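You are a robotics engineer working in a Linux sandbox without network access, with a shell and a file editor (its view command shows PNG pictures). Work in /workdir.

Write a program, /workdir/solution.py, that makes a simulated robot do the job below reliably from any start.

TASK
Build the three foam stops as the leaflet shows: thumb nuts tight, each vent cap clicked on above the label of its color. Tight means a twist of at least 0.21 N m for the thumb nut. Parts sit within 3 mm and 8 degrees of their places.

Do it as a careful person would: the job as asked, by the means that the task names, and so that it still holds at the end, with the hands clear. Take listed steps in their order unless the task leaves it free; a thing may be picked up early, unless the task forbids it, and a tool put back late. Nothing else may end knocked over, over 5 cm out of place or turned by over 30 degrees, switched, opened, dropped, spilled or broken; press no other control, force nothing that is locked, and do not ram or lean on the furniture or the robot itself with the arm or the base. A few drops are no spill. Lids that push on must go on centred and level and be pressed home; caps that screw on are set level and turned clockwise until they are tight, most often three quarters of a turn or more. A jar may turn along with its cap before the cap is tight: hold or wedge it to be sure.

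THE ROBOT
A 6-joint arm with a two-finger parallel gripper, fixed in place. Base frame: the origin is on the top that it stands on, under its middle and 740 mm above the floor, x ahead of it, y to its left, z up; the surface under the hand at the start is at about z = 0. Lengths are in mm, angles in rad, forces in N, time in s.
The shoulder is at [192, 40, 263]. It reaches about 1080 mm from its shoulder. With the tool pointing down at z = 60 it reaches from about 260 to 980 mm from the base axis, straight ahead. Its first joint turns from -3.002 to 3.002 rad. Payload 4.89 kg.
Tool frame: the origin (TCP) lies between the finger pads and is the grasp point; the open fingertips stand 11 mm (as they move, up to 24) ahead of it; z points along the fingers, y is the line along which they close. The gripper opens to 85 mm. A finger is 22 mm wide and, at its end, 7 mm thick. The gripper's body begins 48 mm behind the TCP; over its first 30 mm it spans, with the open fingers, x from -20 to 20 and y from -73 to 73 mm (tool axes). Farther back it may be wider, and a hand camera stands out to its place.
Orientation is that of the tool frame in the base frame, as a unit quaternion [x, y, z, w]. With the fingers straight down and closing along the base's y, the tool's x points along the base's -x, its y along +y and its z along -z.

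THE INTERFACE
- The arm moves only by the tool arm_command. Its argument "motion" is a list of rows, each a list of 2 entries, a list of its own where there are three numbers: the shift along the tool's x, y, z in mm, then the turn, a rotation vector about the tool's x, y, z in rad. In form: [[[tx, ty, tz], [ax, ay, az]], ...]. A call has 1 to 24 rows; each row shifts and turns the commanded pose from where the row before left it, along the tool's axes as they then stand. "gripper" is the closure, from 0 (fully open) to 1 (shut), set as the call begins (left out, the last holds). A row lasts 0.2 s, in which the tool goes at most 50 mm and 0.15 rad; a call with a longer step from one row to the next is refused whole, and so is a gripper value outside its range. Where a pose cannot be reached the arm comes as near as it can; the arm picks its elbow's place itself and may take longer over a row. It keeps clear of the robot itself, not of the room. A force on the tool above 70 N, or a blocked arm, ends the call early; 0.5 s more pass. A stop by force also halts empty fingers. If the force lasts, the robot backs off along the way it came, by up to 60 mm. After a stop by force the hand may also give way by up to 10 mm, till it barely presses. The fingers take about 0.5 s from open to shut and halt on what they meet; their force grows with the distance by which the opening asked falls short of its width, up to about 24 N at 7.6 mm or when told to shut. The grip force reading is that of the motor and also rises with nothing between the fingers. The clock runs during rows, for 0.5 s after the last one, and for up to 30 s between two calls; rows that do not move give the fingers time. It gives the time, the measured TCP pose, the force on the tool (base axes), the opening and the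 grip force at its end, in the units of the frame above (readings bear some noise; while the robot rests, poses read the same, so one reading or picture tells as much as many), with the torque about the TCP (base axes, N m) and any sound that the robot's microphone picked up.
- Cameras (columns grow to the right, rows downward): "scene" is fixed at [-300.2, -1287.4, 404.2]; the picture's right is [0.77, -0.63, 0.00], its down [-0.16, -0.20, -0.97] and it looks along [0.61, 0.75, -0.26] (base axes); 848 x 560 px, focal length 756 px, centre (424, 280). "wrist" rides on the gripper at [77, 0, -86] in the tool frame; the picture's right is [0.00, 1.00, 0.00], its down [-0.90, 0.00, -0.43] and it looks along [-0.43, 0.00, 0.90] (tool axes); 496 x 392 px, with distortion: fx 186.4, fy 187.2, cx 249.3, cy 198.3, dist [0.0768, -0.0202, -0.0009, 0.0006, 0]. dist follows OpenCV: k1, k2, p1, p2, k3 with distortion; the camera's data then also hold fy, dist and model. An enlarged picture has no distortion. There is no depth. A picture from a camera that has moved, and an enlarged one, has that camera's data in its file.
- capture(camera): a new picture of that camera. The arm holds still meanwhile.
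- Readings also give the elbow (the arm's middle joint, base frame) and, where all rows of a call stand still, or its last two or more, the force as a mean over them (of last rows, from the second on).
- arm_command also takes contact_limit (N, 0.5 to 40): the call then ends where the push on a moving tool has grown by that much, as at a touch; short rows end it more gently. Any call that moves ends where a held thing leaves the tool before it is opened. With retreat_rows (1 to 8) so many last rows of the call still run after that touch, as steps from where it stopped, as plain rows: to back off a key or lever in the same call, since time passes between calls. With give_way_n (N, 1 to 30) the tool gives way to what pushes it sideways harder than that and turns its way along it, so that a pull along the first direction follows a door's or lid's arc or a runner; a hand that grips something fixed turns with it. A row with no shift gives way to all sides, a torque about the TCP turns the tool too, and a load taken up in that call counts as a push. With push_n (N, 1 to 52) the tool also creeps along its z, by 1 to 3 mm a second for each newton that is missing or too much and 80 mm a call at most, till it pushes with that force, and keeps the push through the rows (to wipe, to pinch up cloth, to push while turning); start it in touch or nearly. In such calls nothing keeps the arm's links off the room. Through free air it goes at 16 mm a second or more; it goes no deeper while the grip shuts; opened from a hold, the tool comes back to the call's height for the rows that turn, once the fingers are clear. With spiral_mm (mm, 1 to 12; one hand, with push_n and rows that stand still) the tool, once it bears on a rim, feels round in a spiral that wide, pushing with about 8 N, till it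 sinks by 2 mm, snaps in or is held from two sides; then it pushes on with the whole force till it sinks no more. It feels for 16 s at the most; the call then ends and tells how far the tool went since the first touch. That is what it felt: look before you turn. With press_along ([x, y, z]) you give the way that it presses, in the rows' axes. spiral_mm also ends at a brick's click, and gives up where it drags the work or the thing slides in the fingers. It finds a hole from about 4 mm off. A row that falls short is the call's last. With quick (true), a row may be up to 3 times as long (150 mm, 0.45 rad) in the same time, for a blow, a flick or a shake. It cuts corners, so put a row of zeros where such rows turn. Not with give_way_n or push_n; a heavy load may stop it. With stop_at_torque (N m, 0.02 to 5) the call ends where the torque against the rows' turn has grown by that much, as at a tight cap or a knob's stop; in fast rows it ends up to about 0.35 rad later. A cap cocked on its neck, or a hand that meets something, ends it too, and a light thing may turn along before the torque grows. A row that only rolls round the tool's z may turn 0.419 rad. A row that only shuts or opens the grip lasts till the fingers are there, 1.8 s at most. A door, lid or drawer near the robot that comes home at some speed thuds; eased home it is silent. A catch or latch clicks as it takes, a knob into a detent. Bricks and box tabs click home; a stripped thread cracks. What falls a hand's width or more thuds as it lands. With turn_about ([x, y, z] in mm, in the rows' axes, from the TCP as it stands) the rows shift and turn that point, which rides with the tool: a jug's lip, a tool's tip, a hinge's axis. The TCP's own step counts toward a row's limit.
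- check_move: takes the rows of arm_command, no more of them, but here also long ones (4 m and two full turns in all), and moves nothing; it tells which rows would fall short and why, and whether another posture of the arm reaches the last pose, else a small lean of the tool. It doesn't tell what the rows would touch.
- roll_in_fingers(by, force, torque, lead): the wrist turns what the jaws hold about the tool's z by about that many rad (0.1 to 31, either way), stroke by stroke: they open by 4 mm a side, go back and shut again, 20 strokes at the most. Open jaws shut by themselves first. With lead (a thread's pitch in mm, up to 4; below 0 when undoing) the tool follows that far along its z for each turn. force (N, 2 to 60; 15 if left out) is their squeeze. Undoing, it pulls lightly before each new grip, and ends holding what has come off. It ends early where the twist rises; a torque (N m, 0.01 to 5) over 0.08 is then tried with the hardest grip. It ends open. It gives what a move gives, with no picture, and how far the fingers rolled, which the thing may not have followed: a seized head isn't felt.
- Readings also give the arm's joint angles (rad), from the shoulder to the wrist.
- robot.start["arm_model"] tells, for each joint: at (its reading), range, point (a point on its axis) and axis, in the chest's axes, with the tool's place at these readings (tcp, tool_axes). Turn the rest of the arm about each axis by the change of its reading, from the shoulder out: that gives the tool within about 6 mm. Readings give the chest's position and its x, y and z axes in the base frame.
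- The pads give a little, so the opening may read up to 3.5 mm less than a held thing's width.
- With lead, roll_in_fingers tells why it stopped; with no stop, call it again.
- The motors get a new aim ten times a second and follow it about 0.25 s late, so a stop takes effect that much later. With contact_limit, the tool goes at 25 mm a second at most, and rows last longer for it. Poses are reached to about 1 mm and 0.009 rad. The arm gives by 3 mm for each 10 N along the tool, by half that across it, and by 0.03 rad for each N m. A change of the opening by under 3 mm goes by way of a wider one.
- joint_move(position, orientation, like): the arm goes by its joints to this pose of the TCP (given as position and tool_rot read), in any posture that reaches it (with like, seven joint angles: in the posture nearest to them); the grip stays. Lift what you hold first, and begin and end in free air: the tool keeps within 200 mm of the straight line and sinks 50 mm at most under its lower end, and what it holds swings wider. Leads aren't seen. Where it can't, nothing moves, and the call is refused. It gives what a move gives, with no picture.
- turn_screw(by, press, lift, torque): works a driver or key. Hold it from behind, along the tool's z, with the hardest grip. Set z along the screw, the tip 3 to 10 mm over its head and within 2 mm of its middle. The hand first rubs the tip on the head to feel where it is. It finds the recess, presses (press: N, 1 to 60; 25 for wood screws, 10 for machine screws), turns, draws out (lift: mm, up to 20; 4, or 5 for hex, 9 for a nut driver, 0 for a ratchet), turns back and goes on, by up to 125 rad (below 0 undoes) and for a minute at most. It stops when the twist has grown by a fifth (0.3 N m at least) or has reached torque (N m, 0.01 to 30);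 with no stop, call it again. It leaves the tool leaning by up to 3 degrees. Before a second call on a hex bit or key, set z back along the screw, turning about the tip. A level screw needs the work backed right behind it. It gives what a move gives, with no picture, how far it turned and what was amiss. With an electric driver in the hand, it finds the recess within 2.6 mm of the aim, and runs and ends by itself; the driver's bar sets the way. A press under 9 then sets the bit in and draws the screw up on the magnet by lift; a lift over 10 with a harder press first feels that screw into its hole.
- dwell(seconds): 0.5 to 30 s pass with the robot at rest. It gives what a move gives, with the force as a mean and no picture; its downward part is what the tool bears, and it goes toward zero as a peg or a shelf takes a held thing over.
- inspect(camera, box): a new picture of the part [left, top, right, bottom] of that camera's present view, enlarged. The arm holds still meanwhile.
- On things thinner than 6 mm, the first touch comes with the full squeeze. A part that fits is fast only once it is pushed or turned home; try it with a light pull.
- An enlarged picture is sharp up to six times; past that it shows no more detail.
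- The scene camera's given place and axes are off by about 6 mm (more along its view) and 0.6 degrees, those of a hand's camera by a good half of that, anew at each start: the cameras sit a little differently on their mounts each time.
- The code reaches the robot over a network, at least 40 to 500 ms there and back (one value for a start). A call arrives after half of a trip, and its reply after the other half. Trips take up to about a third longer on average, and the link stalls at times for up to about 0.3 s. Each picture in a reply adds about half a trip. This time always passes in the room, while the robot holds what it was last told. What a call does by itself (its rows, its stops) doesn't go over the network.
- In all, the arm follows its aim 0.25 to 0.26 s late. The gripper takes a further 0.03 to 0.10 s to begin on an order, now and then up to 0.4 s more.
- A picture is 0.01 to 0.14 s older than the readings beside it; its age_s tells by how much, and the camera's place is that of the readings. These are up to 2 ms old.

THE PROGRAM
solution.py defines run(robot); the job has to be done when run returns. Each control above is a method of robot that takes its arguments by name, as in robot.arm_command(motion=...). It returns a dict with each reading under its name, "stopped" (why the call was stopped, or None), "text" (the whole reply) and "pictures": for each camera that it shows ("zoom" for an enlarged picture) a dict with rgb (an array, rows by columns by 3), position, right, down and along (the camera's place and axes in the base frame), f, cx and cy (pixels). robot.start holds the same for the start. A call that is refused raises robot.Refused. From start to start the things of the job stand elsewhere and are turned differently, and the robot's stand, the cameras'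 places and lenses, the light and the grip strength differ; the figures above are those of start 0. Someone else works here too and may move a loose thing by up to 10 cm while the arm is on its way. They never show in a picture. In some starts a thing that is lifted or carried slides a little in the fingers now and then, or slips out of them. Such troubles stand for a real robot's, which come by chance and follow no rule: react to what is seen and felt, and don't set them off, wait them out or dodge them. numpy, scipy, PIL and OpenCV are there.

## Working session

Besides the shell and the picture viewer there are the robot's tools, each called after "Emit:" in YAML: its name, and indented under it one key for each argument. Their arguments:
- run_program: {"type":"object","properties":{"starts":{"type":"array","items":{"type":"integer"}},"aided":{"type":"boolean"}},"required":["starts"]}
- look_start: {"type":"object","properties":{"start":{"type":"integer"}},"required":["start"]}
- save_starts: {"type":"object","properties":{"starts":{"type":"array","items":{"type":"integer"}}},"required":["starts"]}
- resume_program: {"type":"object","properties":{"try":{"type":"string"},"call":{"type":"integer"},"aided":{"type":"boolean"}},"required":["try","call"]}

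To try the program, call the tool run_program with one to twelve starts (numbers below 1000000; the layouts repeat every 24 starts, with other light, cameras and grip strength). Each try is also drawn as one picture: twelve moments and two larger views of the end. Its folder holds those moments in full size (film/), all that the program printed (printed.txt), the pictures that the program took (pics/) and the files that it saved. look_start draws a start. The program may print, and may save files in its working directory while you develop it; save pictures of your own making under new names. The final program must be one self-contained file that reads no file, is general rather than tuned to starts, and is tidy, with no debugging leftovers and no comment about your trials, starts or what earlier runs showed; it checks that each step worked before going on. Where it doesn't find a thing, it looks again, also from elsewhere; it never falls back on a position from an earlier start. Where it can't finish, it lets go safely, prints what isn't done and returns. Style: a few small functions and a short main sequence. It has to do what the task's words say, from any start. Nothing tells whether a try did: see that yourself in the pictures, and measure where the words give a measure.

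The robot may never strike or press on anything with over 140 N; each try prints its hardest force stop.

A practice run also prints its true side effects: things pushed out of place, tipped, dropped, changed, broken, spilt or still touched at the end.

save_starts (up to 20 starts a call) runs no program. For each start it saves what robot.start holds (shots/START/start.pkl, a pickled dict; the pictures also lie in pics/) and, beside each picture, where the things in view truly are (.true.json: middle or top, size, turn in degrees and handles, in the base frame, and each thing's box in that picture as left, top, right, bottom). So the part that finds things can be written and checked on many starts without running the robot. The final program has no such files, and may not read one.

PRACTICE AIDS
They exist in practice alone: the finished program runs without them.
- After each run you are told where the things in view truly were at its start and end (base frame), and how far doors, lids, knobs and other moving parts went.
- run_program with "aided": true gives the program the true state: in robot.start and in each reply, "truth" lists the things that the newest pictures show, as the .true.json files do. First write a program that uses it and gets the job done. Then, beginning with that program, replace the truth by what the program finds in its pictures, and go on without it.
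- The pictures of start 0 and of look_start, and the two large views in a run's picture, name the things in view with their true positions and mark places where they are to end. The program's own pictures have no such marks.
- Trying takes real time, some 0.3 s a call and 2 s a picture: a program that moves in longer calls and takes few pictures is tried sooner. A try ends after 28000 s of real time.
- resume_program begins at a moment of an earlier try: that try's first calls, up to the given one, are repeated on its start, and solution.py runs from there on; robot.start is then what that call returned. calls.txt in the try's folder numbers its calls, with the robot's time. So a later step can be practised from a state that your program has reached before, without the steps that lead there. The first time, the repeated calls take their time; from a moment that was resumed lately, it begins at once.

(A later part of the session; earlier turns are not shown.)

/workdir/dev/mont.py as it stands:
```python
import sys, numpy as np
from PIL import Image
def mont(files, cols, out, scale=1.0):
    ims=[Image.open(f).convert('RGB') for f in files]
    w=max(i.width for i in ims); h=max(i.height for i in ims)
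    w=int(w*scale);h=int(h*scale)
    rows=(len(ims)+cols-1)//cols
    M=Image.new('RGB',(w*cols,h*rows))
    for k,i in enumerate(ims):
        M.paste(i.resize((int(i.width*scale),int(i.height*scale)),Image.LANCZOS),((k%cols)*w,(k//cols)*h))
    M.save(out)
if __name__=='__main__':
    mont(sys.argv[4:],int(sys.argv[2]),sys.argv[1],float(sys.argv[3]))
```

```bash
cd /workdir && ls -la . src dev runs
```

```text
.:
total 60
drwxr-xr-x  8 agent agent  4096 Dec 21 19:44 .
drwxr-xr-x 22 root  root   4096 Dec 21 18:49 ..
drwxr-xr-x  2 agent agent  4096 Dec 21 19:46 dev
drwxr-xr-x  2 agent agent  4096 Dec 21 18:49 pics
drwxr-xr-x  8 agent agent  4096 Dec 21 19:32 runs
drwxr-xr-x 14 agent agent  4096 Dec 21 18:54 shots
-rw-r--r--  1 agent agent 21291 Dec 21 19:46 solution.py
drwxr-xr-x  2 agent agent  4096 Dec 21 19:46 src
drwxr-xr-x  3 agent agent  4096 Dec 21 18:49 start0

dev:
total 9000
drwxr-xr-x 2 agent agent    4096 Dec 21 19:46 .
drwxr-xr-x 8 agent agent    4096 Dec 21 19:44 ..
-rw-r--r-- 1 agent agent    1069 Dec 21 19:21 a.py
-rw-r--r-- 1 agent agent     575 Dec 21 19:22 b.py
-rw-r--r-- 1 agent agent    2458 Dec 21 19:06 cal.py
-rw-r--r-- 1 agent agent     252 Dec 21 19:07 cal0.pkl
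-rw-r--r-- 1 agent agent    2013 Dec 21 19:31 e1.py
-rw-r--r-- 1 agent agent    1070 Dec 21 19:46 e2.py
-rw-r--r-- 1 agent agent     851 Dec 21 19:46 hook.py
-rw-r--r-- 1 agent agent    5913 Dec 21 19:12 lib0.py
-rw-r--r-- 1 agent agent 2315814 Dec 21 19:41 m1.png
-rw-r--r-- 1 agent agent 4014459 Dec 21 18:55 m2.png
-rw-r--r-- 1 agent agent 2825270 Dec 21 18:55 m3.png
-rw-r--r-- 1 agent agent     557 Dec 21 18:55 mont.py
-rw-r--r-- 1 agent agent     757 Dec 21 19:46 t_plate.py

runs:
total 32
drwxr-xr-x 8 agent agent 4096 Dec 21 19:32 .
drwxr-xr-x 8 agent agent 4096 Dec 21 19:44 ..
drwxr-xr-x 4 agent agent 4096 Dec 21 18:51 001_start0
drwxr-xr-x 4 agent agent 4096 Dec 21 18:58 003_start0
drwxr-xr-x 4 agent agent 4096 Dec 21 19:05 004_start0
drwxr-xr-x 4 agent agent 4096 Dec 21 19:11 005_start0
drwxr-xr-x 4 agent agent 4096 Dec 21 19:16 006_start0
drwxr-xr-x 4 agent agent 4096 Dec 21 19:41 007_start0

src:
total 36
drwxr-xr-x 2 agent agent 4096 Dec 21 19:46 .
drwxr-xr-x 8 agent agent 4096 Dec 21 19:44 ..
-rw-r--r-- 1 agent agent 1365 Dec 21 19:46 00_head.py
-rw-r--r-- 1 agent agent 6054 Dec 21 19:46 05_arm.py
-rw-r--r-- 1 agent agent 4476 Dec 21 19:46 10_view.py
-rw-r--r-- 1 agent agent 3876 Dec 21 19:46 20_plate.py
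-rw-r--r-- 1 agent agent 3599 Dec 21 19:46 40_eyes.py
```

```bash
cd /workdir && for f in src/*.py dev/hook.py dev/e2.py; do echo "=== $f"; cat $f; done
```

```text
=== src/00_head.py
"""Builds the three foam stops: seals, floats, sight tubes, heads, thumb nuts, vent caps.

Lengths are in mm, angles in rad. A tool orientation is given by its heading (the side that the hand camera is on)
and its lean (which raises that side, so that a rod passes beside the palm).
"""
from dataclasses import dataclass
from functools import cached_property
from itertools import permutations, product

import cv2
import numpy as np
from scipy import ndimage
from scipy.optimize import least_squares
from scipy.spatial.transform import Rotation as Rot

UP = np.array([0.0, 0.0, 1.0])
STILL = [[0, 0, 0], [0, 0, 0]]

SHOULDER = np.array([60.0, 0.0, 263.0])
UPPER_ARM, FOREARM, SIDE_OFFSET, WRIST_LINK, TOOL_LENGTH = 425.0, 392.0, 134.0, 100.0, 242.0
CAMERA, CAMERA_PITCH = np.array([77.0, 0.0, -86.0]), 0.445
CARRY_Z = 250.0

PITCH, LABEL_SIZE, LABEL_Z, LABEL_TO_ROD = 98.0, (74.0, 26.0), 3.0, 48.0
LABEL_COLOURS = ("red", "green", "orange")
ROD_TOP = 166.0


class Unfinished(Exception):
    pass


def flat(angle):
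    return np.stack([np.cos(angle), np.sin(angle), np.zeros_like(angle)], -1)


def wrap(angle):
    return (angle + np.pi) % (2 * np.pi) - np.pi


def unit(vectors):
    return vectors / np.linalg.norm(vectors, axis=-1, keepdims=True)


def gap(a, b):
    """The distance across the table."""
    return np.linalg.norm((a - b)[..., :2], axis=-1)

=== src/05_arm.py

# ---------------------------------------------------------------- the arm

def orientation(heading, lean):
    upright = np.column_stack([flat(heading), flat(heading - np.pi / 2), -UP])
    return upright @ Rot.from_rotvec([0, lean, 0]).as_matrix()


def heading_and_lean(axes):
    return np.arctan2(axes[0, 1], -axes[1, 1]), np.arctan2(axes[2, 0], -axes[2, 2])


def finger_reach(opening):
    """How far the fingertips stand ahead of the TCP."""
    return 24 - 54 * (1 - np.sqrt(1 - (max(opening / 2 - 5, 0) / 57) ** 2))


def posture(tcp, axes):
    """The arm's azimuth, its wrist roll and balls (x, y, z, radius) round its links; None if it is out of reach."""
    wrist = tcp - TOOL_LENGTH * axes[:, 2] - SHOULDER
    if np.hypot(*wrist[:2]) < SIDE_OFFSET + 50:
        return None
    azimuth = np.arctan2(wrist[1], wrist[0]) - np.arcsin(SIDE_OFFSET / np.hypot(*wrist[:2]))
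    side = flat(azimuth + np.pi / 2)
    link = unit(np.cross(axes[:, 2], side))
    roll = np.arctan2(np.cross(axes[:, 0], link) @ axes[:, 2], -link @ axes[:, 0])
    knuckle = wrist - WRIST_LINK * link - SIDE_OFFSET * side
    span = np.linalg.norm(knuckle)
    if not 150 < span < UPPER_ARM + FOREARM - 2 or abs(roll) > 2.88:
        return None
    along = (span ** 2 + UPPER_ARM ** 2 - FOREARM ** 2) / (2 * span)
    elbow = (along * knuckle + np.sqrt(UPPER_ARM ** 2 - along ** 2) * np.cross(knuckle, side)) / span
    links = [(elbow / 2 + 138 * side, elbow + 138 * side, 58), (elbow, knuckle, 48), (knuckle, knuckle + 40 * side, 58),
             (knuckle + 130 * side, wrist, 50), (wrist, wrist + 115 * axes[:, 2], 42)]
    balls = [[*(SHOULDER + point), radius] for a, b, radius in links for point in np.linspace(a, b, 8)]
    return azimuth, roll, np.array(balls)


def hand_points(opening):
    """Points all over the fingers, their links, the palm, the camera and the box opposite, in the tool's frame."""
    pad, tip = opening / 2, finger_reach(opening)
    boxes = [(-11, 11, pad, pad + 7, tip - 22, tip), (-12, 12, pad, pad + 14, tip - 42, tip - 24),
             (-15, 15, pad, max(pad + 32, 50), tip - 70, tip - 44), (-20, 20, 0, 70, -110, -62),
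             (-20, 20, 0, 25, -60, -48), (65, 101, 0, 15, -120, -90), (-57, -34, 0, 25, -130, -92)]
    half = np.array([point for box in boxes for point in product(
        *[np.linspace(a, b, int((b - a) / 12) + 2) for a, b in zip(box[::2], box[1::2])])])
    return np.vstack([half, half * [1, -1, 1]])


class Arm:
    """Moves the tool. It keeps the commanded pose itself, as each reading is a millimetre or so off it."""

    def __init__(self, robot):
        self.robot = robot
        self.heard = []
        self.note(robot.start, fresh=True)

    def note(self, reply, fresh=False):
        self.reply, self.opening = reply, reply["opening"]
        self.tcp, self.axes = np.array(reply["position"]), Rot.from_quat(reply["tool_rot"]).as_matrix()
        self.heard += [line for line in reply["text"].splitlines() if line.startswith("heard")]
        if fresh or reply["stopped"] or np.linalg.norm(self.aim - self.tcp) > 4:
            self.aim, self.aim_axes = self.tcp, self.axes
        self.aim = self.aim + 0.2 * (self.tcp - self.aim)
        self.aim_axes = self.aim_axes @ Rot.from_rotvec(0.2 * Rot.from_matrix(self.aim_axes.T @ self.axes).as_rotvec()).as_matrix()
        return reply

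    def follow(self, poses, step=48.0, **options):
        """Goes through the poses; tells whether it got to the last one without a stop."""
        rows, (tcp, axes) = [], (self.aim, self.aim_axes)
        for goal, goal_axes in poses:
            turn = Rot.from_matrix(axes.T @ goal_axes).as_rotvec()
            count = int(max(np.linalg.norm(goal - tcp) / step, np.linalg.norm(turn) / 0.145)) + 1
            shift, turn = (goal - tcp) / count, turn / count
            for _ in range(count):
                row = [(axes.T @ shift).tolist(), turn.tolist()]
                tcp, axes = tcp + shift, axes @ Rot.from_rotvec(turn).as_matrix()
                rows.append((row, tcp, axes))
        for first in range(0, len(rows), 24):
            batch = rows[first:first + 24]
            self.aim, self.aim_axes = batch[-1][1:]
            if self.note(self.robot.arm_command(motion=[row[0] for row in batch], **options))["stopped"]:
                return False
        return True

    def line(self, goal, axes=None, **options):
        return self.follow([(goal, self.aim_axes if axes is None else axes)], **options)

    def travel(self, goal, axes, height=CARRY_Z, **options):
        """Up to the height, round the base at that height, and straight down to the goal."""
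        ends = [(np.array([*tcp[:2], max(tcp[2], height)]), turn) for tcp, turn in ((self.aim, self.aim_axes), (goal, axes))]
        polar = []
        for tcp, turn in ends:
            wrist = tcp - TOOL_LENGTH * turn[:, 2] - SHOULDER
            bearing, (heading, lean) = np.arctan2(wrist[1], wrist[0]), heading_and_lean(turn)
            azimuth = bearing - np.arcsin(min(SIDE_OFFSET / np.hypot(*wrist[:2]), 1))
            polar.append([bearing, np.hypot(*wrist[:2]), tcp[2], azimuth + np.pi + wrap(heading - azimuth - np.pi), lean])
        poses = []
        sweep = np.abs(np.subtract(*polar)) @ [max(polar[0][1], polar[1][1]) / 60, 1 / 60, 1 / 60, 5, 5]
        for bearing, radius, z, heading, lean in np.linspace(*polar, int(sweep) + 2):
            turn = orientation(heading, lean)
            poses.append(((SHOULDER + radius * flat(bearing) + TOOL_LENGTH * turn[:, 2]) * [1, 1, 0] + z * UP, turn))
        return self.follow(poses + [(goal, axes)], **options)

    def grip(self, opening):
        self.note(self.robot.arm_command(motion=[STILL], gripper=closure(opening)))

    def push(self, force, **options):
        """Presses straight down with this force."""
        down = (self.axes.T @ -UP).tolist()
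        self.note(self.robot.arm_command(motion=[STILL] * 4, push_n=force, press_along=down, **options), fresh=True)


def closure(opening):
    return float(np.clip(1 - opening / 85, 0, 1))

=== src/10_view.py
# ---------------------------------------------------------------- pictures

class View:
    """A picture and its camera."""

    def __init__(self, picture):
        self.rgb = picture["rgb"]
        self.size = np.array(self.rgb.shape[1::-1])
        self.focal = np.array([picture["f"], picture.get("fy", picture["f"])])
        self.middle = np.array([picture["cx"], picture["cy"]])
        self.dist = np.array(picture.get("dist", np.zeros(5)), float)
        axes = Rot.from_matrix(np.column_stack([picture[k] for k in ("right", "down", "along")])).as_matrix()
        self.eye, self.axes = self.given = np.array(picture["position"], float), axes

    def remount(self, mount):
        """Corrects the given place: a shift and a turn (mrad) on the mount, and a shift in the base frame."""
        eye, axes = self.given
        self.eye, self.axes = eye + axes @ mount[:3] + mount[6:], axes @ Rot.from_rotvec(mount[3:6] / 1000).as_matrix()
        return self

    def pixel(self, points):
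        local = (points - self.eye) @ self.axes
        depth = np.maximum(local[..., 2], 1e-3)
        x, y = local[..., 0] / depth, local[..., 1] / depth
        k1, k2, p1, p2, _ = self.dist
        r2 = np.minimum(x * x + y * y, 3.5)
        gain = 1 + k1 * r2 + k2 * r2 * r2
        bent = [x * gain + 2 * p1 * x * y + p2 * (r2 + 2 * x * x), y * gain + 2 * p2 * x * y + p1 * (r2 + 2 * y * y)]
        return np.stack(bent, -1) * self.focal + self.middle

    def at_height(self, pixels, z):
        """Where the rays through these pixels meet the level z."""
        flat = ((np.array(pixels, float) - self.middle) / self.focal).reshape(-1, 1, 2)
        flat = cv2.undistortPoints(flat, np.eye(3), self.dist)[:, 0]
        rays = np.column_stack([flat, np.ones(len(flat))]) @ self.axes.T
        return self.eye + rays * ((z - self.eye[2]) / np.minimum(rays[:, 2:], -1e-6))

    def read(self, image, points, outside=0.0):
        """The image's values where the points show."""
        return sample(image, self.pixel(points), outside)

    def shows(self, points):
        """Which points are in the picture and not behind the open hand."""
        local = (points - self.eye) @ self.axes
        x, y = np.moveaxis(local[..., :2] / np.maximum(local[..., 2:], 1e-3), -1, 0)
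        inside = np.all(abs(self.pixel(points) - self.size / 2) < self.size / 2 - 1, -1)
        return inside & ((y < 0.16) | ((abs(x) < 0.34) & (y < 0.7)))

    @cached_property
    def colours(self):
        """A mask for each kind of colour."""
        hue, sat, val = cv2.split(cv2.cvtColor(cv2.GaussianBlur(self.rgb, (0, 0), 0.6) / np.float32(255), cv2.COLOR_RGB2HSV))
        strong = (sat > 0.5) & (val > 0.13)
        return {"red": strong & ((hue < 14) | (hue > 340)),
                "orange": strong & (hue >= 18) & (hue < 38) & (val > 0.3),
                "yellow": strong & (hue >= 36) & (hue < 70),
                "green": (sat > 0.4) & (val > 0.13) & (hue > 85) & (hue < 145),
                "table": (sat > 0.27) & (val > 0.1) & (hue > 148) & (hue < 205)}


def sample(image, pixels, outside=0.0):
    rows_columns = [pixels[..., 1] - 0.5, pixels[..., 0] - 0.5]
    return ndimage.map_coordinates(image.astype(np.float32), rows_columns, order=1, cval=outside)


def edge_planes(view, image, points, outward, tangents, span):
    """Seeks the image's steepest fall within span of each point. Gives the planes from the eye through these edges
    (their normals, in the camera's axes) and how clear each edge is."""
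    offsets = np.linspace(-span, span, 41)
    profiles = view.read(image, points[:, None] + outward[:, None] * offsets[:, None], np.nan)
    fall = np.nan_to_num(-ndimage.gaussian_filter1d(profiles, 1.5, axis=1, order=1))
    peak = fall.argmax(1)[:, None]
    weights = np.maximum(fall - 0.5 * fall.max(1, keepdims=True), 0) * (abs(np.arange(41) - peak) < 10) + 1e-12
    found = points + outward * ((weights * offsets).sum(1) / weights.sum(1))[:, None]
    clear = (np.maximum(fall, 0) * (abs(offsets - offsets[peak]) < 1.6)).sum(1) * (abs(peak[:, 0] - 20) < 19)
    return unit(np.cross(found - view.eye, tangents)) @ view.axes, clear


def off_planes(view, planes, points):
    return (planes * ((points - view.eye) @ view.axes)).sum(-1)


def level_grid(middle, half, step, z):
    ticks = np.arange(-half, half + step / 2, step)
    x, y = np.meshgrid(middle[0] + ticks, middle[1] + ticks, indexing="ij")
    return np.stack([x, y, np.full_like(x, z)], -1)
=== src/20_plate.py


# ---------------------------------------------------------------- the base plate

@dataclass
class Plate:
    middle: np.ndarray      # of the middle label
    yaw: float              # of the row; the rods stand to its left
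    colours: tuple

    def point(self, along, across, z=0.0):
        """A place by the plate's own axes; z counts from the table."""
        return self.middle + along * flat(self.yaw) + across * flat(self.yaw + np.pi / 2) + (z - LABEL_Z) * UP

    def rod(self, station):
        return self.point((station - 1) * PITCH, LABEL_TO_ROD)

    def label_edges(self):
        """Points on the labels' edges and their outward directions."""
        length, width = LABEL_SIZE
        rim = [(t * length, s * width / 2, s * np.pi / 2) for s in (-1, 1) for t in np.linspace(-0.42, 0.42, 10)]
        rim += [(s * length / 2, t * width, np.arccos(s)) for s in (-1, 1) for t in np.linspace(-0.35, 0.35, 8)]
        along, across, angle = np.array([(a + k * PITCH, b, c) for k in (-1, 0, 1) for a, b, c in rim]).T
        return self.point(along[:, None], across[:, None], LABEL_Z), flat(self.yaw + angle)


def spot_plate(views, middle, half, step):
    """The place where three labels in a row show best, and its score from 0 to 1."""
    grid = level_grid(middle, half, step, LABEL_Z)
    maps = {c: np.max([view.read(view.colours[c], grid) for view in views], 0) for c in LABEL_COLOURS + ("table",)}
    size, best = len(grid), (-1.0, None)
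    for degrees in np.arange(0, 360, step / 2):
        turn = cv2.getRotationMatrix2D((size / 2 - 0.5,) * 2, -degrees, 1)
        turned = {c: cv2.warpAffine(image, turn, (size, size)) for c, image in maps.items()}

        def cover(colour, along, across, length, width):
            mean = cv2.blur(turned[colour], (int(width / step) | 1, int(length / step) | 1))
            return np.roll(mean, (-round(along / step), -round(across / step)), (0, 1))
        label = {(c, k): np.clip(2 * cover(c, k * PITCH, 0, *LABEL_SIZE) - 2 * cover(c, k * PITCH, 0, 100, 70), 0, 1) ** 0.5
                 for c in LABEL_COLOURS for k in (-1, 0, 1)}
        bare = cover("table", 0, -50, 280, 40) - cover("table", 0, 50, 280, 60)
        for order in permutations(LABEL_COLOURS):
            score = (sum(label[c, k - 1] for k, c in enumerate(order)) + bare) / 4
            if score.max() > best[0]:
                along, across = (np.array(np.unravel_index(score.argmax(), score.shape)) - (size - 1) / 2) * step
                plate = Plate(grid.mean((0, 1)), np.radians(degrees), order)
                best = (score.max(), Plate(plate.point(along, across, LABEL_Z), plate.yaw, order))
    return best


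def calibrate(views, tcps, plate):
    """Fits the plate's place and the hand camera's mount to the labels' edges; also gives the share that fits."""
    lever = np.vstack([np.hstack([view.given[1], np.eye(3)]) for view in views])
    shift = np.linalg.lstsq(lever, np.ravel([tcp - view.given[0] for view, tcp in zip(views, tcps)]), rcond=None)[0][3:]
    vivid = [np.ptp(view.rgb, axis=2) for view in views]

    def model(x):
        for view in views:
            view.remount(np.r_[x[4:], shift])
        return Plate(x[:3], x[3] / 100, plate.colours)

    x = np.r_[plate.middle, plate.yaw * 100, np.zeros(6)]
    for span in (9, 7, 5, 3, 2.5):
        points, outward = model(x).label_edges()
        edges = [edge_planes(v, image, points, outward, np.cross(outward, UP), span) for v, image in zip(views, vivid)]

        def misses(x):
            rim = model(x).label_edges()[0]
            return np.concatenate([off_planes(v, planes, rim)[clear > 20] for v, (planes, clear) in zip(views, edges)])
        x = least_squares(lambda x: np.r_[misses(x), x[4:] / 30], x, loss="cauchy", f_scale=span / 8).x
    return model(x), np.r_[x[4:], shift], np.sum(abs(misses(x)) < 0.6) / (len(points) * len(views))
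=== src/40_eyes.py


# ---------------------------------------------------------------- looking

class Eyes:
    """Takes pictures with the hand camera."""

    def __init__(self, arm):
        self.arm, self.mount = arm, np.zeros(9)
        self.lens = arm.robot.start["pictures"]["wrist"]
        self.held = arm.axes.T @ View(self.lens).axes

    def wide(self):
        return View(self.arm.robot.capture(camera="wrist")["pictures"]["wrist"]).remount(self.mount)

    def close(self, points):
        """An enlarged picture that holds these points."""
        view = View(self.lens)
        view.given = self.arm.tcp + self.arm.axes @ CAMERA, self.arm.axes @ self.held
        pixels = view.remount(self.mount).pixel(points)
        low, high = pixels.min(0), pixels.max(0)
        half = view.size / 2 * np.clip(((high - low + 16) / view.size).max(), 1 / 5, 1)
        middle = np.clip((low + high) / 2, half, view.size - half)
        reply = self.arm.robot.inspect(camera="wrist", box=np.r_[middle - half, middle + half].tolist())
        return View(reply["pictures"]["zoom"]).remount(self.mount)

    def stand(self, eye, heading, lean):
        """Brings the open hand's camera as near to this place and heading as the arm reaches."""
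        outward = unit((eye - SHOULDER) * [1, 1, 0])
        for slide, swing in sorted(product(range(-400, 301, 20), np.arange(-1.5, 1.6, 0.25)), key=lambda o: abs(o[0]) / 200 + abs(o[1])):
            axes = orientation(heading + swing, lean)
            tcp = eye + slide * outward - axes @ CAMERA
            if gap(tcp, SHOULDER) > 300 and all(posture(tcp + shift * outward, axes) for shift in (-30, 30)):
                return self.arm.travel(tcp, axes, gripper=0.0)
        return False


def find_plate(eyes):
    """Finds the plate in the first pictures, and makes sure from above; looks from elsewhere if need be."""
    views = [View(picture) for picture in eyes.arm.robot.start["pictures"].values()]
    bearing = np.arctan2(*(eyes.arm.tcp - SHOULDER)[1::-1])
    for swing in (0, 0.6, -0.6, 1.2, -1.2):
        if swing:
            eyes.stand(SHOULDER + 450 * flat(bearing + swing) + 220 * UP, bearing + swing + np.pi, 0.0)
            views = [eyes.wide(), View(eyes.arm.robot.capture(camera="scene")["pictures"]["scene"])]
        score, plate = spot_plate(views, SHOULDER, 1000, 7)
        if score > 0.5:
            eyes.stand(plate.point(0, -70, 380), plate.yaw + np.pi / 2, CAMERA_PITCH)
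            score, plate = spot_plate([eyes.wide()], plate.middle, 260, 2)
            if score > 0.7:
                return plate
    raise Unfinished("the plate with its three labels was not found")


def tour(eyes, plate):
    """Looks at the table round the plate from several sides, and calibrates on the labels in these views."""
    wides, closes, tcps = [], [], []
    for along, across, heading, lean, z in ((0, -70, 1.57, 0.45, 360), (230, -90, 2.2, 0.45, 420), (300, 130, -0.3, 0.0, 420),
                                            (170, 250, -1.9, 0.45, 420), (0, 170, 1.57, 0.0, 370), (-190, 250, -1.2, 0.45, 420),
                                            (-270, 110, 3.4, 0.0, 420), (-200, -90, 0.9, 0.45, 420)):
        if eyes.stand(plate.point(along, across, z), plate.yaw + heading, lean):
            wides.append(eyes.wide())
            rim = plate.label_edges()[0]
            if wides[-1].shows(rim).mean() > 0.6:
                closes.append(eyes.close(rim))
                tcps.append(eyes.arm.tcp)
    plate, eyes.mount, share = calibrate(closes, tcps, plate)
    return plate, [view.remount(eyes.mount) for view in wides], share
=== dev/hook.py

import pickle, time
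class Spy:
    """dev: logs every call"""
    def __init__(s,robot): s.r=robot; s.start=robot.start; s.Refused=robot.Refused; s.L=[('start',{},robot.start)]; s.out=[]; s.clock=0
    def __getattr__(s,name):
        def call(**kw):
            r=getattr(s.r,name)(**kw); s.L.append((name,kw,r)); s.clock=r.get('clock',s.clock)
            return r
        return call
    def save(s):
        pickle.dump(s.L,open('log.pkl','wb')); open('out.txt','w').write('\n'.join(s.out)+'\n')
SPY=None
def log(*a):
    np.set_printoptions(precision=1,suppress=True,linewidth=250)
    SPY.out.append(f'[{len(SPY.L)-1} {SPY.clock:.0f}s] '+' '.join(f'{x:.2f}' if isinstance(x,float) else str(x) for x in a))
def spied(main):
    def run(robot):
        global SPY; SPY=Spy(robot)
        try: main(SPY)
        finally: SPY.save()
    return run
=== dev/e2.py
@spied
def run(robot):
    arm=Arm(robot); eyes=Eyes(arm)
    plate=find_plate(eyes); log('coarse',plate)
    plate,views,share=tour(eyes,plate); log(plate.middle,np.degrees(plate.yaw),eyes.mount,share,[plate.rod(k) for k in range(3)])
    seen=set()
    for t in robot.start['truth']:
        P=np.array(t['centre']); n=t['name']
        if n in seen or not 330<gap(P,SHOULDER)<900: continue
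        seen.add(n); lean=.5 if ('seal' in n or 'float' in n) else 0
        b=np.arctan2(*(P-SHOULDER)[1::-1])
        for h in (b+np.pi,b+2,b-2,b+1,b-1,b+.5):
            R=orientation(h,lean); p=np.array([P[0],P[1],t['foot_top_z'][1]+(75 if 'tube' not in n else 55)]); po=posture(p,R)
            if po and posture(p+UP*150,R) and (po[2][:,2]-po[2][:,3])[:32].min()>185 and min(gap(p,plate.rod(k)) for k in range(3))>120:
                arm.travel(p,R,gripper=closure(t['size'][0]+16)); r=t['size'][0]/2+12
                eyes.close(P+np.array(list(product((-r,r),(-r,r),(-t['size'][2]/2,t['size'][2]/2))))); log('hover',n,P,arm.tcp-p); break
        else: seen.remove(n)
```

```bash
cd /workdir && python -c "
import json
t=json.load(open('shots/7/pics/000_scene.true.json')) if 0 else None
" ; ls shots/7 shots/7/pics; cat shots/0/pics/*scene.true.json | head -c 1500; diff <(cat src/*.py dev/hook.py dev/e2.py) solution.py && echo same; nproc
```

```text
shots/7:
pics
start.pkl

shots/7/pics:
000_scene.json
000_scene.png
000_scene.true.json
000_wrist.json
000_wrist.png
000_wrist.true.json
{"time_s": 0.0, "things": [{"name": "chamber seal", "centre": [321.0, -804.0, 18.0], "size": [51.0, 51.0, 5.0], "yaw": -92.0, "tilt": 0, "foot_top_z": [15.0, 20.0], "box": [563, 437, 610, 462]}, {"name": "float", "centre": [352.0, -558.0, 18.0], "size": [28.0, 27.0, 36.0], "yaw": -156.0, "tilt": 0, "foot_top_z": [0.0, 36.0], "box": [448, 364, 469, 394]}, {"name": "sight tube", "centre": [71.0, -526.0, 40.0], "size": [46.0, 46.0, 80.0], "yaw": 137.0, "tilt": 0, "foot_top_z": [0.0, 80.0], "box": [240, 373, 285, 451]}, {"name": "chamber head", "centre": [37.0, -684.0, 11.0], "size": [51.0, 51.0, 22.0], "yaw": -155.0, "tilt": 0, "foot_top_z": [0.0, 22.0], "box": [282, 475, 334, 516]}, {"name":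 "chamber seal", "centre": [319.0, -874.0, 18.0], "size": [51.0, 51.0, 5.0], "yaw": -92.0, "tilt": 0, "foot_top_z": [15.0, 20.0], "box": [613, 460, 664, 488]}, {"name": "float", "centre": [340.0, -421.0, 18.0], "size": [28.0, 27.0, 36.0], "yaw": -112.0, "tilt": 0, "foot_top_z": [0.0, 36.0], "box": [383, 341, 402, 369]}, {"name": "sight tube", "centre": [152.0, -265.0, 40.0], "size": [46.0, 46.0, 80.0], "yaw": -145.0, "tilt": 0, "foot_top_z": [0.0, 80.0], "box": [212, 312, 247, 373]}, {"name": "chamber head", "centre": [181.0, -818.0, 11.0], "size": [51.0, 51.0, 22.0], "yaw": 111.0, "tilt": 0, "foot_top_z": [0.0, 22.0], "box": [479, 479, 531, 521]}, {"name": "chamber seal", "centre": [317.0, -944.0, 18.0], "size": [51.0, 51.0, 5.0], "yaw": -92.0, "tilt": 0, "foot_top_z": [15.0, 20.0], "box": same
2
```

Emit:
run_program:
  starts: [0,6,7,10]
  aided: true

```text
start 0: the program ran to its end; ended at 77 s after 44 calls; force stops 0; side effects: none; picture: runs/008_start0/film.png
truly, at the start (base frame, mm): chamber seal middle [321.0, -804.0, 18.0], turned -92.0 degrees; float middle [352.0, -558.0, 18.0], turned -156.0 degrees; sight tube middle [71.0, -526.0, 40.0], turned 137.0 degrees; chamber head middle [37.0, -684.0, 11.0], turned -155.0 degrees; chamber seal middle [319.0, -874.0, 18.0], turned -92.0 degrees; float middle [340.0, -421.0, 18.0], turned -112.0 degrees; sight tube middle [152.0, -265.0, 40.0], turned -145.0 degrees; chamber head middle [181.0, -818.0, 11.0], turned 111.0 degrees; chamber seal middle [317.0, -944.0, 18.0], turned -92.0 degrees; float middle [253.0, -91.0, 18.0], turned 5.0 degrees; sight tube middle [458.0, -177.0, 40.0], turned -85.0 degrees; chamber head middle [276.0, -694.0, 11.0], turned -177.0 degrees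; thumb nut middle [351.0, -713.0, 7.0], turned -94.0 degrees; orange vent cap middle [230.0, -293.0, 10.0], turned 151.0 degrees; thumb nut middle [125.0, -611.0, 7.0], turned -95.0 degrees; green vent cap middle [437.0, -476.0, 10.0], turned 66.0 degrees
truly, at the end (base frame, mm): chamber seal middle [321.0, -804.0, 18.0], turned -92.0 degrees; float middle [352.0, -558.0, 18.0], turned -156.0 degrees; sight tube middle [71.0, -526.0, 40.0], turned 137.0 degrees; chamber head middle [37.0, -684.0, 11.0], turned -155.0 degrees; chamber seal middle [319.0, -874.0, 18.0], turned -92.0 degrees; float middle [340.0, -421.0, 18.0], turned -112.0 degrees; sight tube middle [152.0, -265.0, 40.0], turned -145.0 degrees; chamber head middle [181.0, -818.0, 11.0], turned 111.0 degrees; chamber seal middle [317.0, -944.0, 18.0], turned -92.0 degrees; float middle [253.0, -91.0, 18.0], turned 5.0 degrees; sight tube middle [458.0, -177.0, 40.0], turned -85.0 degrees; chamber head middle [276.0, -694.0, 11.0], turned -177.0 degrees; thumb nut middle [351.0, -713.0, 7.0], turned -94.0 degrees; orange vent cap middle [230.0, -293.0, 10.0], turned 151.0 degrees; thumb nut middle [125.0, -611.0, 7.0], turned -95.0 degrees; green vent cap middle [437.0, -476.0, 10.0], turned 66.0 degrees

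start 6: the program ran to its end; ended at 100 s after 46 calls; force stops 0; side effects: none; picture: runs/008_start6/film.png
truly, at the start (base frame, mm): chamber seal middle [645.0, -16.0, 18.0], turned -51.0 degrees; float middle [438.0, -229.0, 18.0], turned -154.0 degrees; sight tube middle [484.0, 70.0, 40.0], turned -144.0 degrees; chamber head middle [675.0, -272.0, 11.0], turned -12.0 degrees; chamber seal middle [689.0, -71.0, 18.0], turned -51.0 degrees; float middle [393.0, 200.0, 18.0], turned -53.0 degrees; sight tube middle [182.0, 123.0, 40.0], turned 56.0 degrees; chamber head middle [819.0, -320.0, 11.0], turned -31.0 degrees; chamber seal middle [733.0, -125.0, 18.0], turned -51.0 degrees; float middle [252.0, 82.0, 18.0], turned -95.0 degrees; sight tube middle [391.0, 308.0, 40.0], turned -1.0 degrees; chamber head middle [934.0, -145.0, 11.0], turned 134.0 degrees; thumb nut middle [606.0, -127.0, 7.0], turned 105.0 degrees; orange vent cap middle [493.0, 144.0, 10.0], turned 5.0 degrees; thumb nut middle [534.0, -3.0, 7.0], turned 127.0 degrees; green vent cap middle [359.0, 386.0, 10.0], turned 136.0 degrees
truly, at the end (base frame, mm): chamber seal middle [645.0, -16.0, 18.0], turned -51.0 degrees; float middle [438.0, -229.0, 18.0], turned -154.0 degrees; sight tube middle [484.0, 70.0, 40.0], turned -144.0 degrees; chamber head middle [675.0, -272.0, 11.0], turned -12.0 degrees; chamber seal middle [689.0, -71.0, 18.0], turned -51.0 degrees; float middle [393.0, 200.0, 18.0], turned -53.0 degrees; sight tube middle [182.0, 123.0, 40.0], turned 56.0 degrees; chamber head middle [819.0, -320.0, 11.0], turned -31.0 degrees; chamber seal middle [733.0, -125.0, 18.0], turned -51.0 degrees; float middle [252.0, 82.0, 18.0],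 turned -95.0 degrees; sight tube middle [391.0, 308.0, 40.0], turned -1.0 degrees; chamber head middle [934.0, -145.0, 11.0], turned 134.0 degrees; thumb nut middle [606.0, -127.0, 7.0], turned 105.0 degrees; orange vent cap middle [493.0, 144.0, 10.0], turned 5.0 degrees; thumb nut middle [534.0, -3.0, 7.0], turned 127.0 degrees; green vent cap middle [359.0, 386.0, 10.0], turned 136.0 degrees

start 7: the program ran to its end; ended at 84 s after 42 calls; force stops 0; side effects: none; picture: runs/008_start7/film.png
truly, at the start (base frame, mm): chamber seal middle [788.0, 454.0, 18.0], turned -13.0 degrees; float middle [592.0, 83.0, 18.0], turned 96.0 degrees; sight tube middle [364.0, 215.0, 40.0], turned -43.0 degrees; chamber head middle [876.0, 55.0, 11.0], turned -113.0 degrees; chamber seal middle [856.0, 438.0, 18.0], turned -13.0 degrees; float middle [382.0, 396.0, 18.0], turned -56.0 degrees; sight tube middle [577.0, 371.0, 40.0], turned 156.0 degrees; chamber head middle [879.0, 158.0, 11.0], turned 164.0 degrees; chamber seal middle [924.0, 422.0, 18.0], turned -13.0 degrees; float middle [696.0, 432.0, 18.0], turned 90.0 degrees; sight tube middle [320.0, 479.0, 40.0], turned -21.0 degrees; chamber head middle [978.0, 256.0, 11.0], turned -152.0 degrees; thumb nut middle [870.0, 262.0, 7.0], turned -105.0 degrees; orange vent cap middle [751.0, 345.0, 10.0], turned -69.0 degrees; thumb nut middle [1079.0, 266.0, 7.0], turned 7.0 degrees; green vent cap middle [620.0, 457.0, 10.0], turned -12.0 degrees
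truly, at the end (base frame, mm): chamber seal middle [788.0, 454.0, 18.0], turned -13.0 degrees; float middle [592.0, 83.0, 18.0], turned 96.0 degrees; sight tube middle [364.0, 215.0, 40.0], turned -43.0 degrees; chamber head middle [876.0, 55.0, 11.0], turned -113.0 degrees; chamber seal middle [856.0, 438.0, 18.0], turned -13.0 degrees; float middle [382.0, 396.0, 18.0], turned -56.0 degrees; sight tube middle [577.0, 371.0, 40.0], turned 156.0 degrees; chamber head middle [879.0, 158.0, 11.0], turned 164.0 degrees; chamber seal middle [924.0, 422.0, 18.0], turned -13.0 degrees; float middle [696.0, 432.0, 18.0], turned 90.0 degrees; sight tube middle [320.0, 479.0, 40.0], turned -21.0 degrees; chamber head middle [978.0, 256.0, 11.0], turned -152.0 degrees; thumb nut middle [870.0, 262.0, 7.0], turned -105.0 degrees; orange vent cap middle [751.0, 345.0, 10.0], turned -69.0 degrees; thumb nut middle [1079.0, 266.0, 7.0], turned 7.0 degrees; green vent cap middle [620.0, 457.0, 10.0], turned -12.0 degrees

start 10: the program ran to its end; ended at 84 s after 40 calls; force stops 0; side effects: none; picture: runs/008_start10/film.png
truly, at the start (base frame, mm): chamber seal middle [438.0, -152.0, 18.0], turned -141.0 degrees; float middle [771.0, 232.0, 18.0], turned 177.0 degrees; sight tube middle [791.0, 473.0, 40.0], turned 90.0 degrees; chamber head middle [241.0, -27.0, 11.0], turned 24.0 degrees; chamber seal middle [383.0, -197.0, 18.0], turned -141.0 degrees; float middle [745.0, 352.0, 18.0], turned -116.0 degrees; sight tube middle [659.0, 423.0, 40.0], turned 8.0 degrees; chamber head middle [268.0, 204.0, 11.0], turned 85.0 degrees; chamber seal middle [329.0, -241.0, 18.0], turned -141.0 degrees; float middle [866.0, 276.0, 18.0], turned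 38.0 degrees; sight tube middle [680.0, 171.0, 40.0], turned 86.0 degrees; chamber head middle [200.0, -163.0, 11.0], turned -101.0 degrees; thumb nut middle [612.0, 109.0, 7.0], turned 135.0 degrees; orange vent cap middle [707.0, 105.0, 10.0], turned 34.0 degrees; thumb nut middle [351.0, -13.0, 7.0], turned 8.0 degrees; green vent cap middle [591.0, 316.0, 10.0], turned 173.0 degrees
truly, at the end (base frame, mm): chamber seal middle [438.0, -152.0, 18.0], turned -141.0 degrees; float middle [771.0, 232.0, 18.0], turned 177.0 degrees; sight tube middle [791.0, 473.0, 40.0], turned 90.0 degrees; chamber head middle [241.0, -27.0, 11.0], turned 24.0 degrees; chamber seal middle [383.0, -197.0, 18.0], turned -141.0 degrees; float middle [745.0, 352.0, 18.0], turned -116.0 degrees; sight tube middle [659.0, 423.0, 40.0], turned 8.0 degrees; chamber head middle [268.0, 204.0, 11.0], turned 85.0 degrees; chamber seal middle [329.0, -241.0, 18.0], turned -141.0 degrees; float middle [866.0, 276.0, 18.0], turned 38.0 degrees; sight tube middle [680.0, 171.0, 40.0], turned 86.0 degrees; chamber head middle [200.0, -163.0, 11.0], turned -101.0 degrees; thumb nut middle [612.0, 109.0, 7.0], turned 135.0 degrees; orange vent cap middle [707.0, 105.0, 10.0], turned 34.0 degrees; thumb nut middle [351.0, -13.0, 7.0], turned 8.0 degrees; green vent cap middle [591.0, 316.0, 10.0], turned 173.0 degrees
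```

```bash
cd /workdir && for s in 0 6 7 10; do echo "--- $s"; cat runs/008_start$s/out.txt; done; ls runs/008_start0 runs/008_start0/pics; python dev/mont.py dev/m1.png 5 0.8 runs/008_start6/pics/*.png
```

```text
--- 0
[3 9s] coarse Plate(middle=array([ 158.4, -498.8,    3. ]), yaw=np.float64(4.71238898038469), colours=('orange', 'green', 'red'))
[32 50s] [ 158.2 -499.5    4.4] 269.96 [-1.5 -1.3  2.7  2.3  4.2  0.  -1.  -0.5  0.8] 0.84 [array([ 206.2, -401.5,    1.4]), array([ 206.2, -499.5,    1.4]), array([ 206.1, -597.5,    1.4])]
[34 56s] hover chamber seal [ 321. -804.   18.] [-0.4 -2.1 -1.5]
[36 61s] hover float [ 352. -558.   18.] [ 0.2 -1.6  1.7]
[38 66s] hover sight tube [  71. -526.   40.] [-0.1  2.2 -3. ]
[40 69s] hover chamber head [  37. -684.   11.] [-0.9  2.9  3.4]
[42 73s] hover thumb nut [ 351. -713.    7.] [ 0.4 -2.3 -3.8]
[44 77s] hover green vent cap [ 437. -476.   10.] [ 1.3 -2.4  3.1]
--- 6
[3 9s] coarse Plate(middle=array([ 395.4, -100.1,    3. ]), yaw=np.float64(5.515240436302081), colours=('orange', 'green', 'red'))
[30 60s] [ 394.1 -100.6    4.5] 315.08 [-0.9  0.6 -1.5  1.7 -1.3 -0.4  0.6 -0.6  0.4] 0.81 [array([358.6,   2.6,   1.5]), array([428. , -66.6,   1.5]), array([ 497.4, -135.8,    1.5])]
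[33 70s] hover chamber seal [645. -16.  18.] [ 0.5 -0.9 -0.2]
[35 74s] hover sight tube [484.  70.  40.] [-1.   3.   1.9]
[37 80s] hover chamber head [ 675. -272.   11.] [0. 0. 1.]
[40 87s] hover float [393. 200.  18.] [ 0.6  0.  -1.8]
[42 91s] hover orange vent cap [493. 144.  10.] [0.1 1.3 2.6]
[44 94s] hover thumb nut [534.  -3.   7.] [ 0.3 -1.6 -0.2]
[46 100s] hover green vent cap [359. 386.  10.] [-1.   2.1 -0.8]
--- 7
[2 7s] coarse Plate(middle=array([649., 215.,   3.]), yaw=np.float64(0.0), colours=('orange', 'green', 'red'))
[29 53s] [649.6 208.1   4.3] -0.10 [ 2.4  2.  10.9 -6.2  0.2 -1.4 -0.2  0.6  0.3] 0.84 [array([551.7, 256.3,   1.3]), array([649.7, 256.1,   1.3]), array([747.7, 255.9,   1.3])]
[31 59s] hover chamber seal [788. 454.  18.] [1.  0.  1.2]
[33 64s] hover float [592.  83.  18.] [-0.5  0.9 -2.2]
[35 69s] hover sight tube [364. 215.  40.] [ 1.9 -0.6 -0.4]
[38 76s] hover chamber head [876.  55.  11.] [-0.3  2.6 -2.5]
[40 79s] hover thumb nut [870. 262.   7.] [ 0.3 -1.2  2.6]
[42 83s] hover green vent cap [620. 457.  10.] [ 0.2 -4.3  3. ]
--- 10
[2 7s] coarse Plate(middle=array([462.9, 170.5,   3. ]), yaw=np.float64(3.944444109507185), colours=('orange', 'green', 'red'))
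[30 57s] [465.3 171.5   4.4] 224.97 [-0.8 -0.6  3.3  2.6 -2.9  4.7  0.2  0.7  0.4] 0.83 [array([568.6, 206.8,   1.4]), array([499.2, 137.5,   1.4]), array([429.9,  68.2,   1.4])]
[33 67s] hover chamber seal [ 438. -152.   18.] [-1.8 -1.2 -0.5]
[36 75s] hover float [771. 232.  18.] [ 0.8 -1.4 -0.5]
[38 79s] hover sight tube [791. 473.  40.] [-0.6  1.6  0.1]
[40 84s] hover orange vent cap [707. 105.  10.] [0.4 0.9 1.8]
runs/008_start0:
calls.txt
film
film.png
log.pkl
out.txt
pics
printed.txt
solution.py

runs/008_start0/pics:
000_scene.json
000_scene.png
000_wrist.json
000_wrist.png
004_wrist.json
004_wrist.png
007_wrist.json
007_wrist.png
008_zoom.json
008_zoom.png
010_wrist.json
010_wrist.png
011_zoom.json
011_zoom.png
014_wrist.json
014_wrist.png
015_zoom.json
015_zoom.png
019_wrist.json
019_wrist.png
020_zoom.json
020_zoom.png
024_wrist.json
024_wrist.png
025_zoom.json
025_zoom.png
029_wrist.json
029_wrist.png
030_zoom.json
030_zoom.png
033_wrist.json
033_wrist.png
034_zoom.json
034_zoom.png
037_wrist.json
037_wrist.png
038_zoom.json
038_zoom.png
041_zoom.json
041_zoom.png
044_zoom.json
044_zoom.png
046_zoom.json
046_zoom.png
049_zoom.json
049_zoom.png
052_zoom.json
052_zoom.png
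054_zoom.json
054_zoom.png
```

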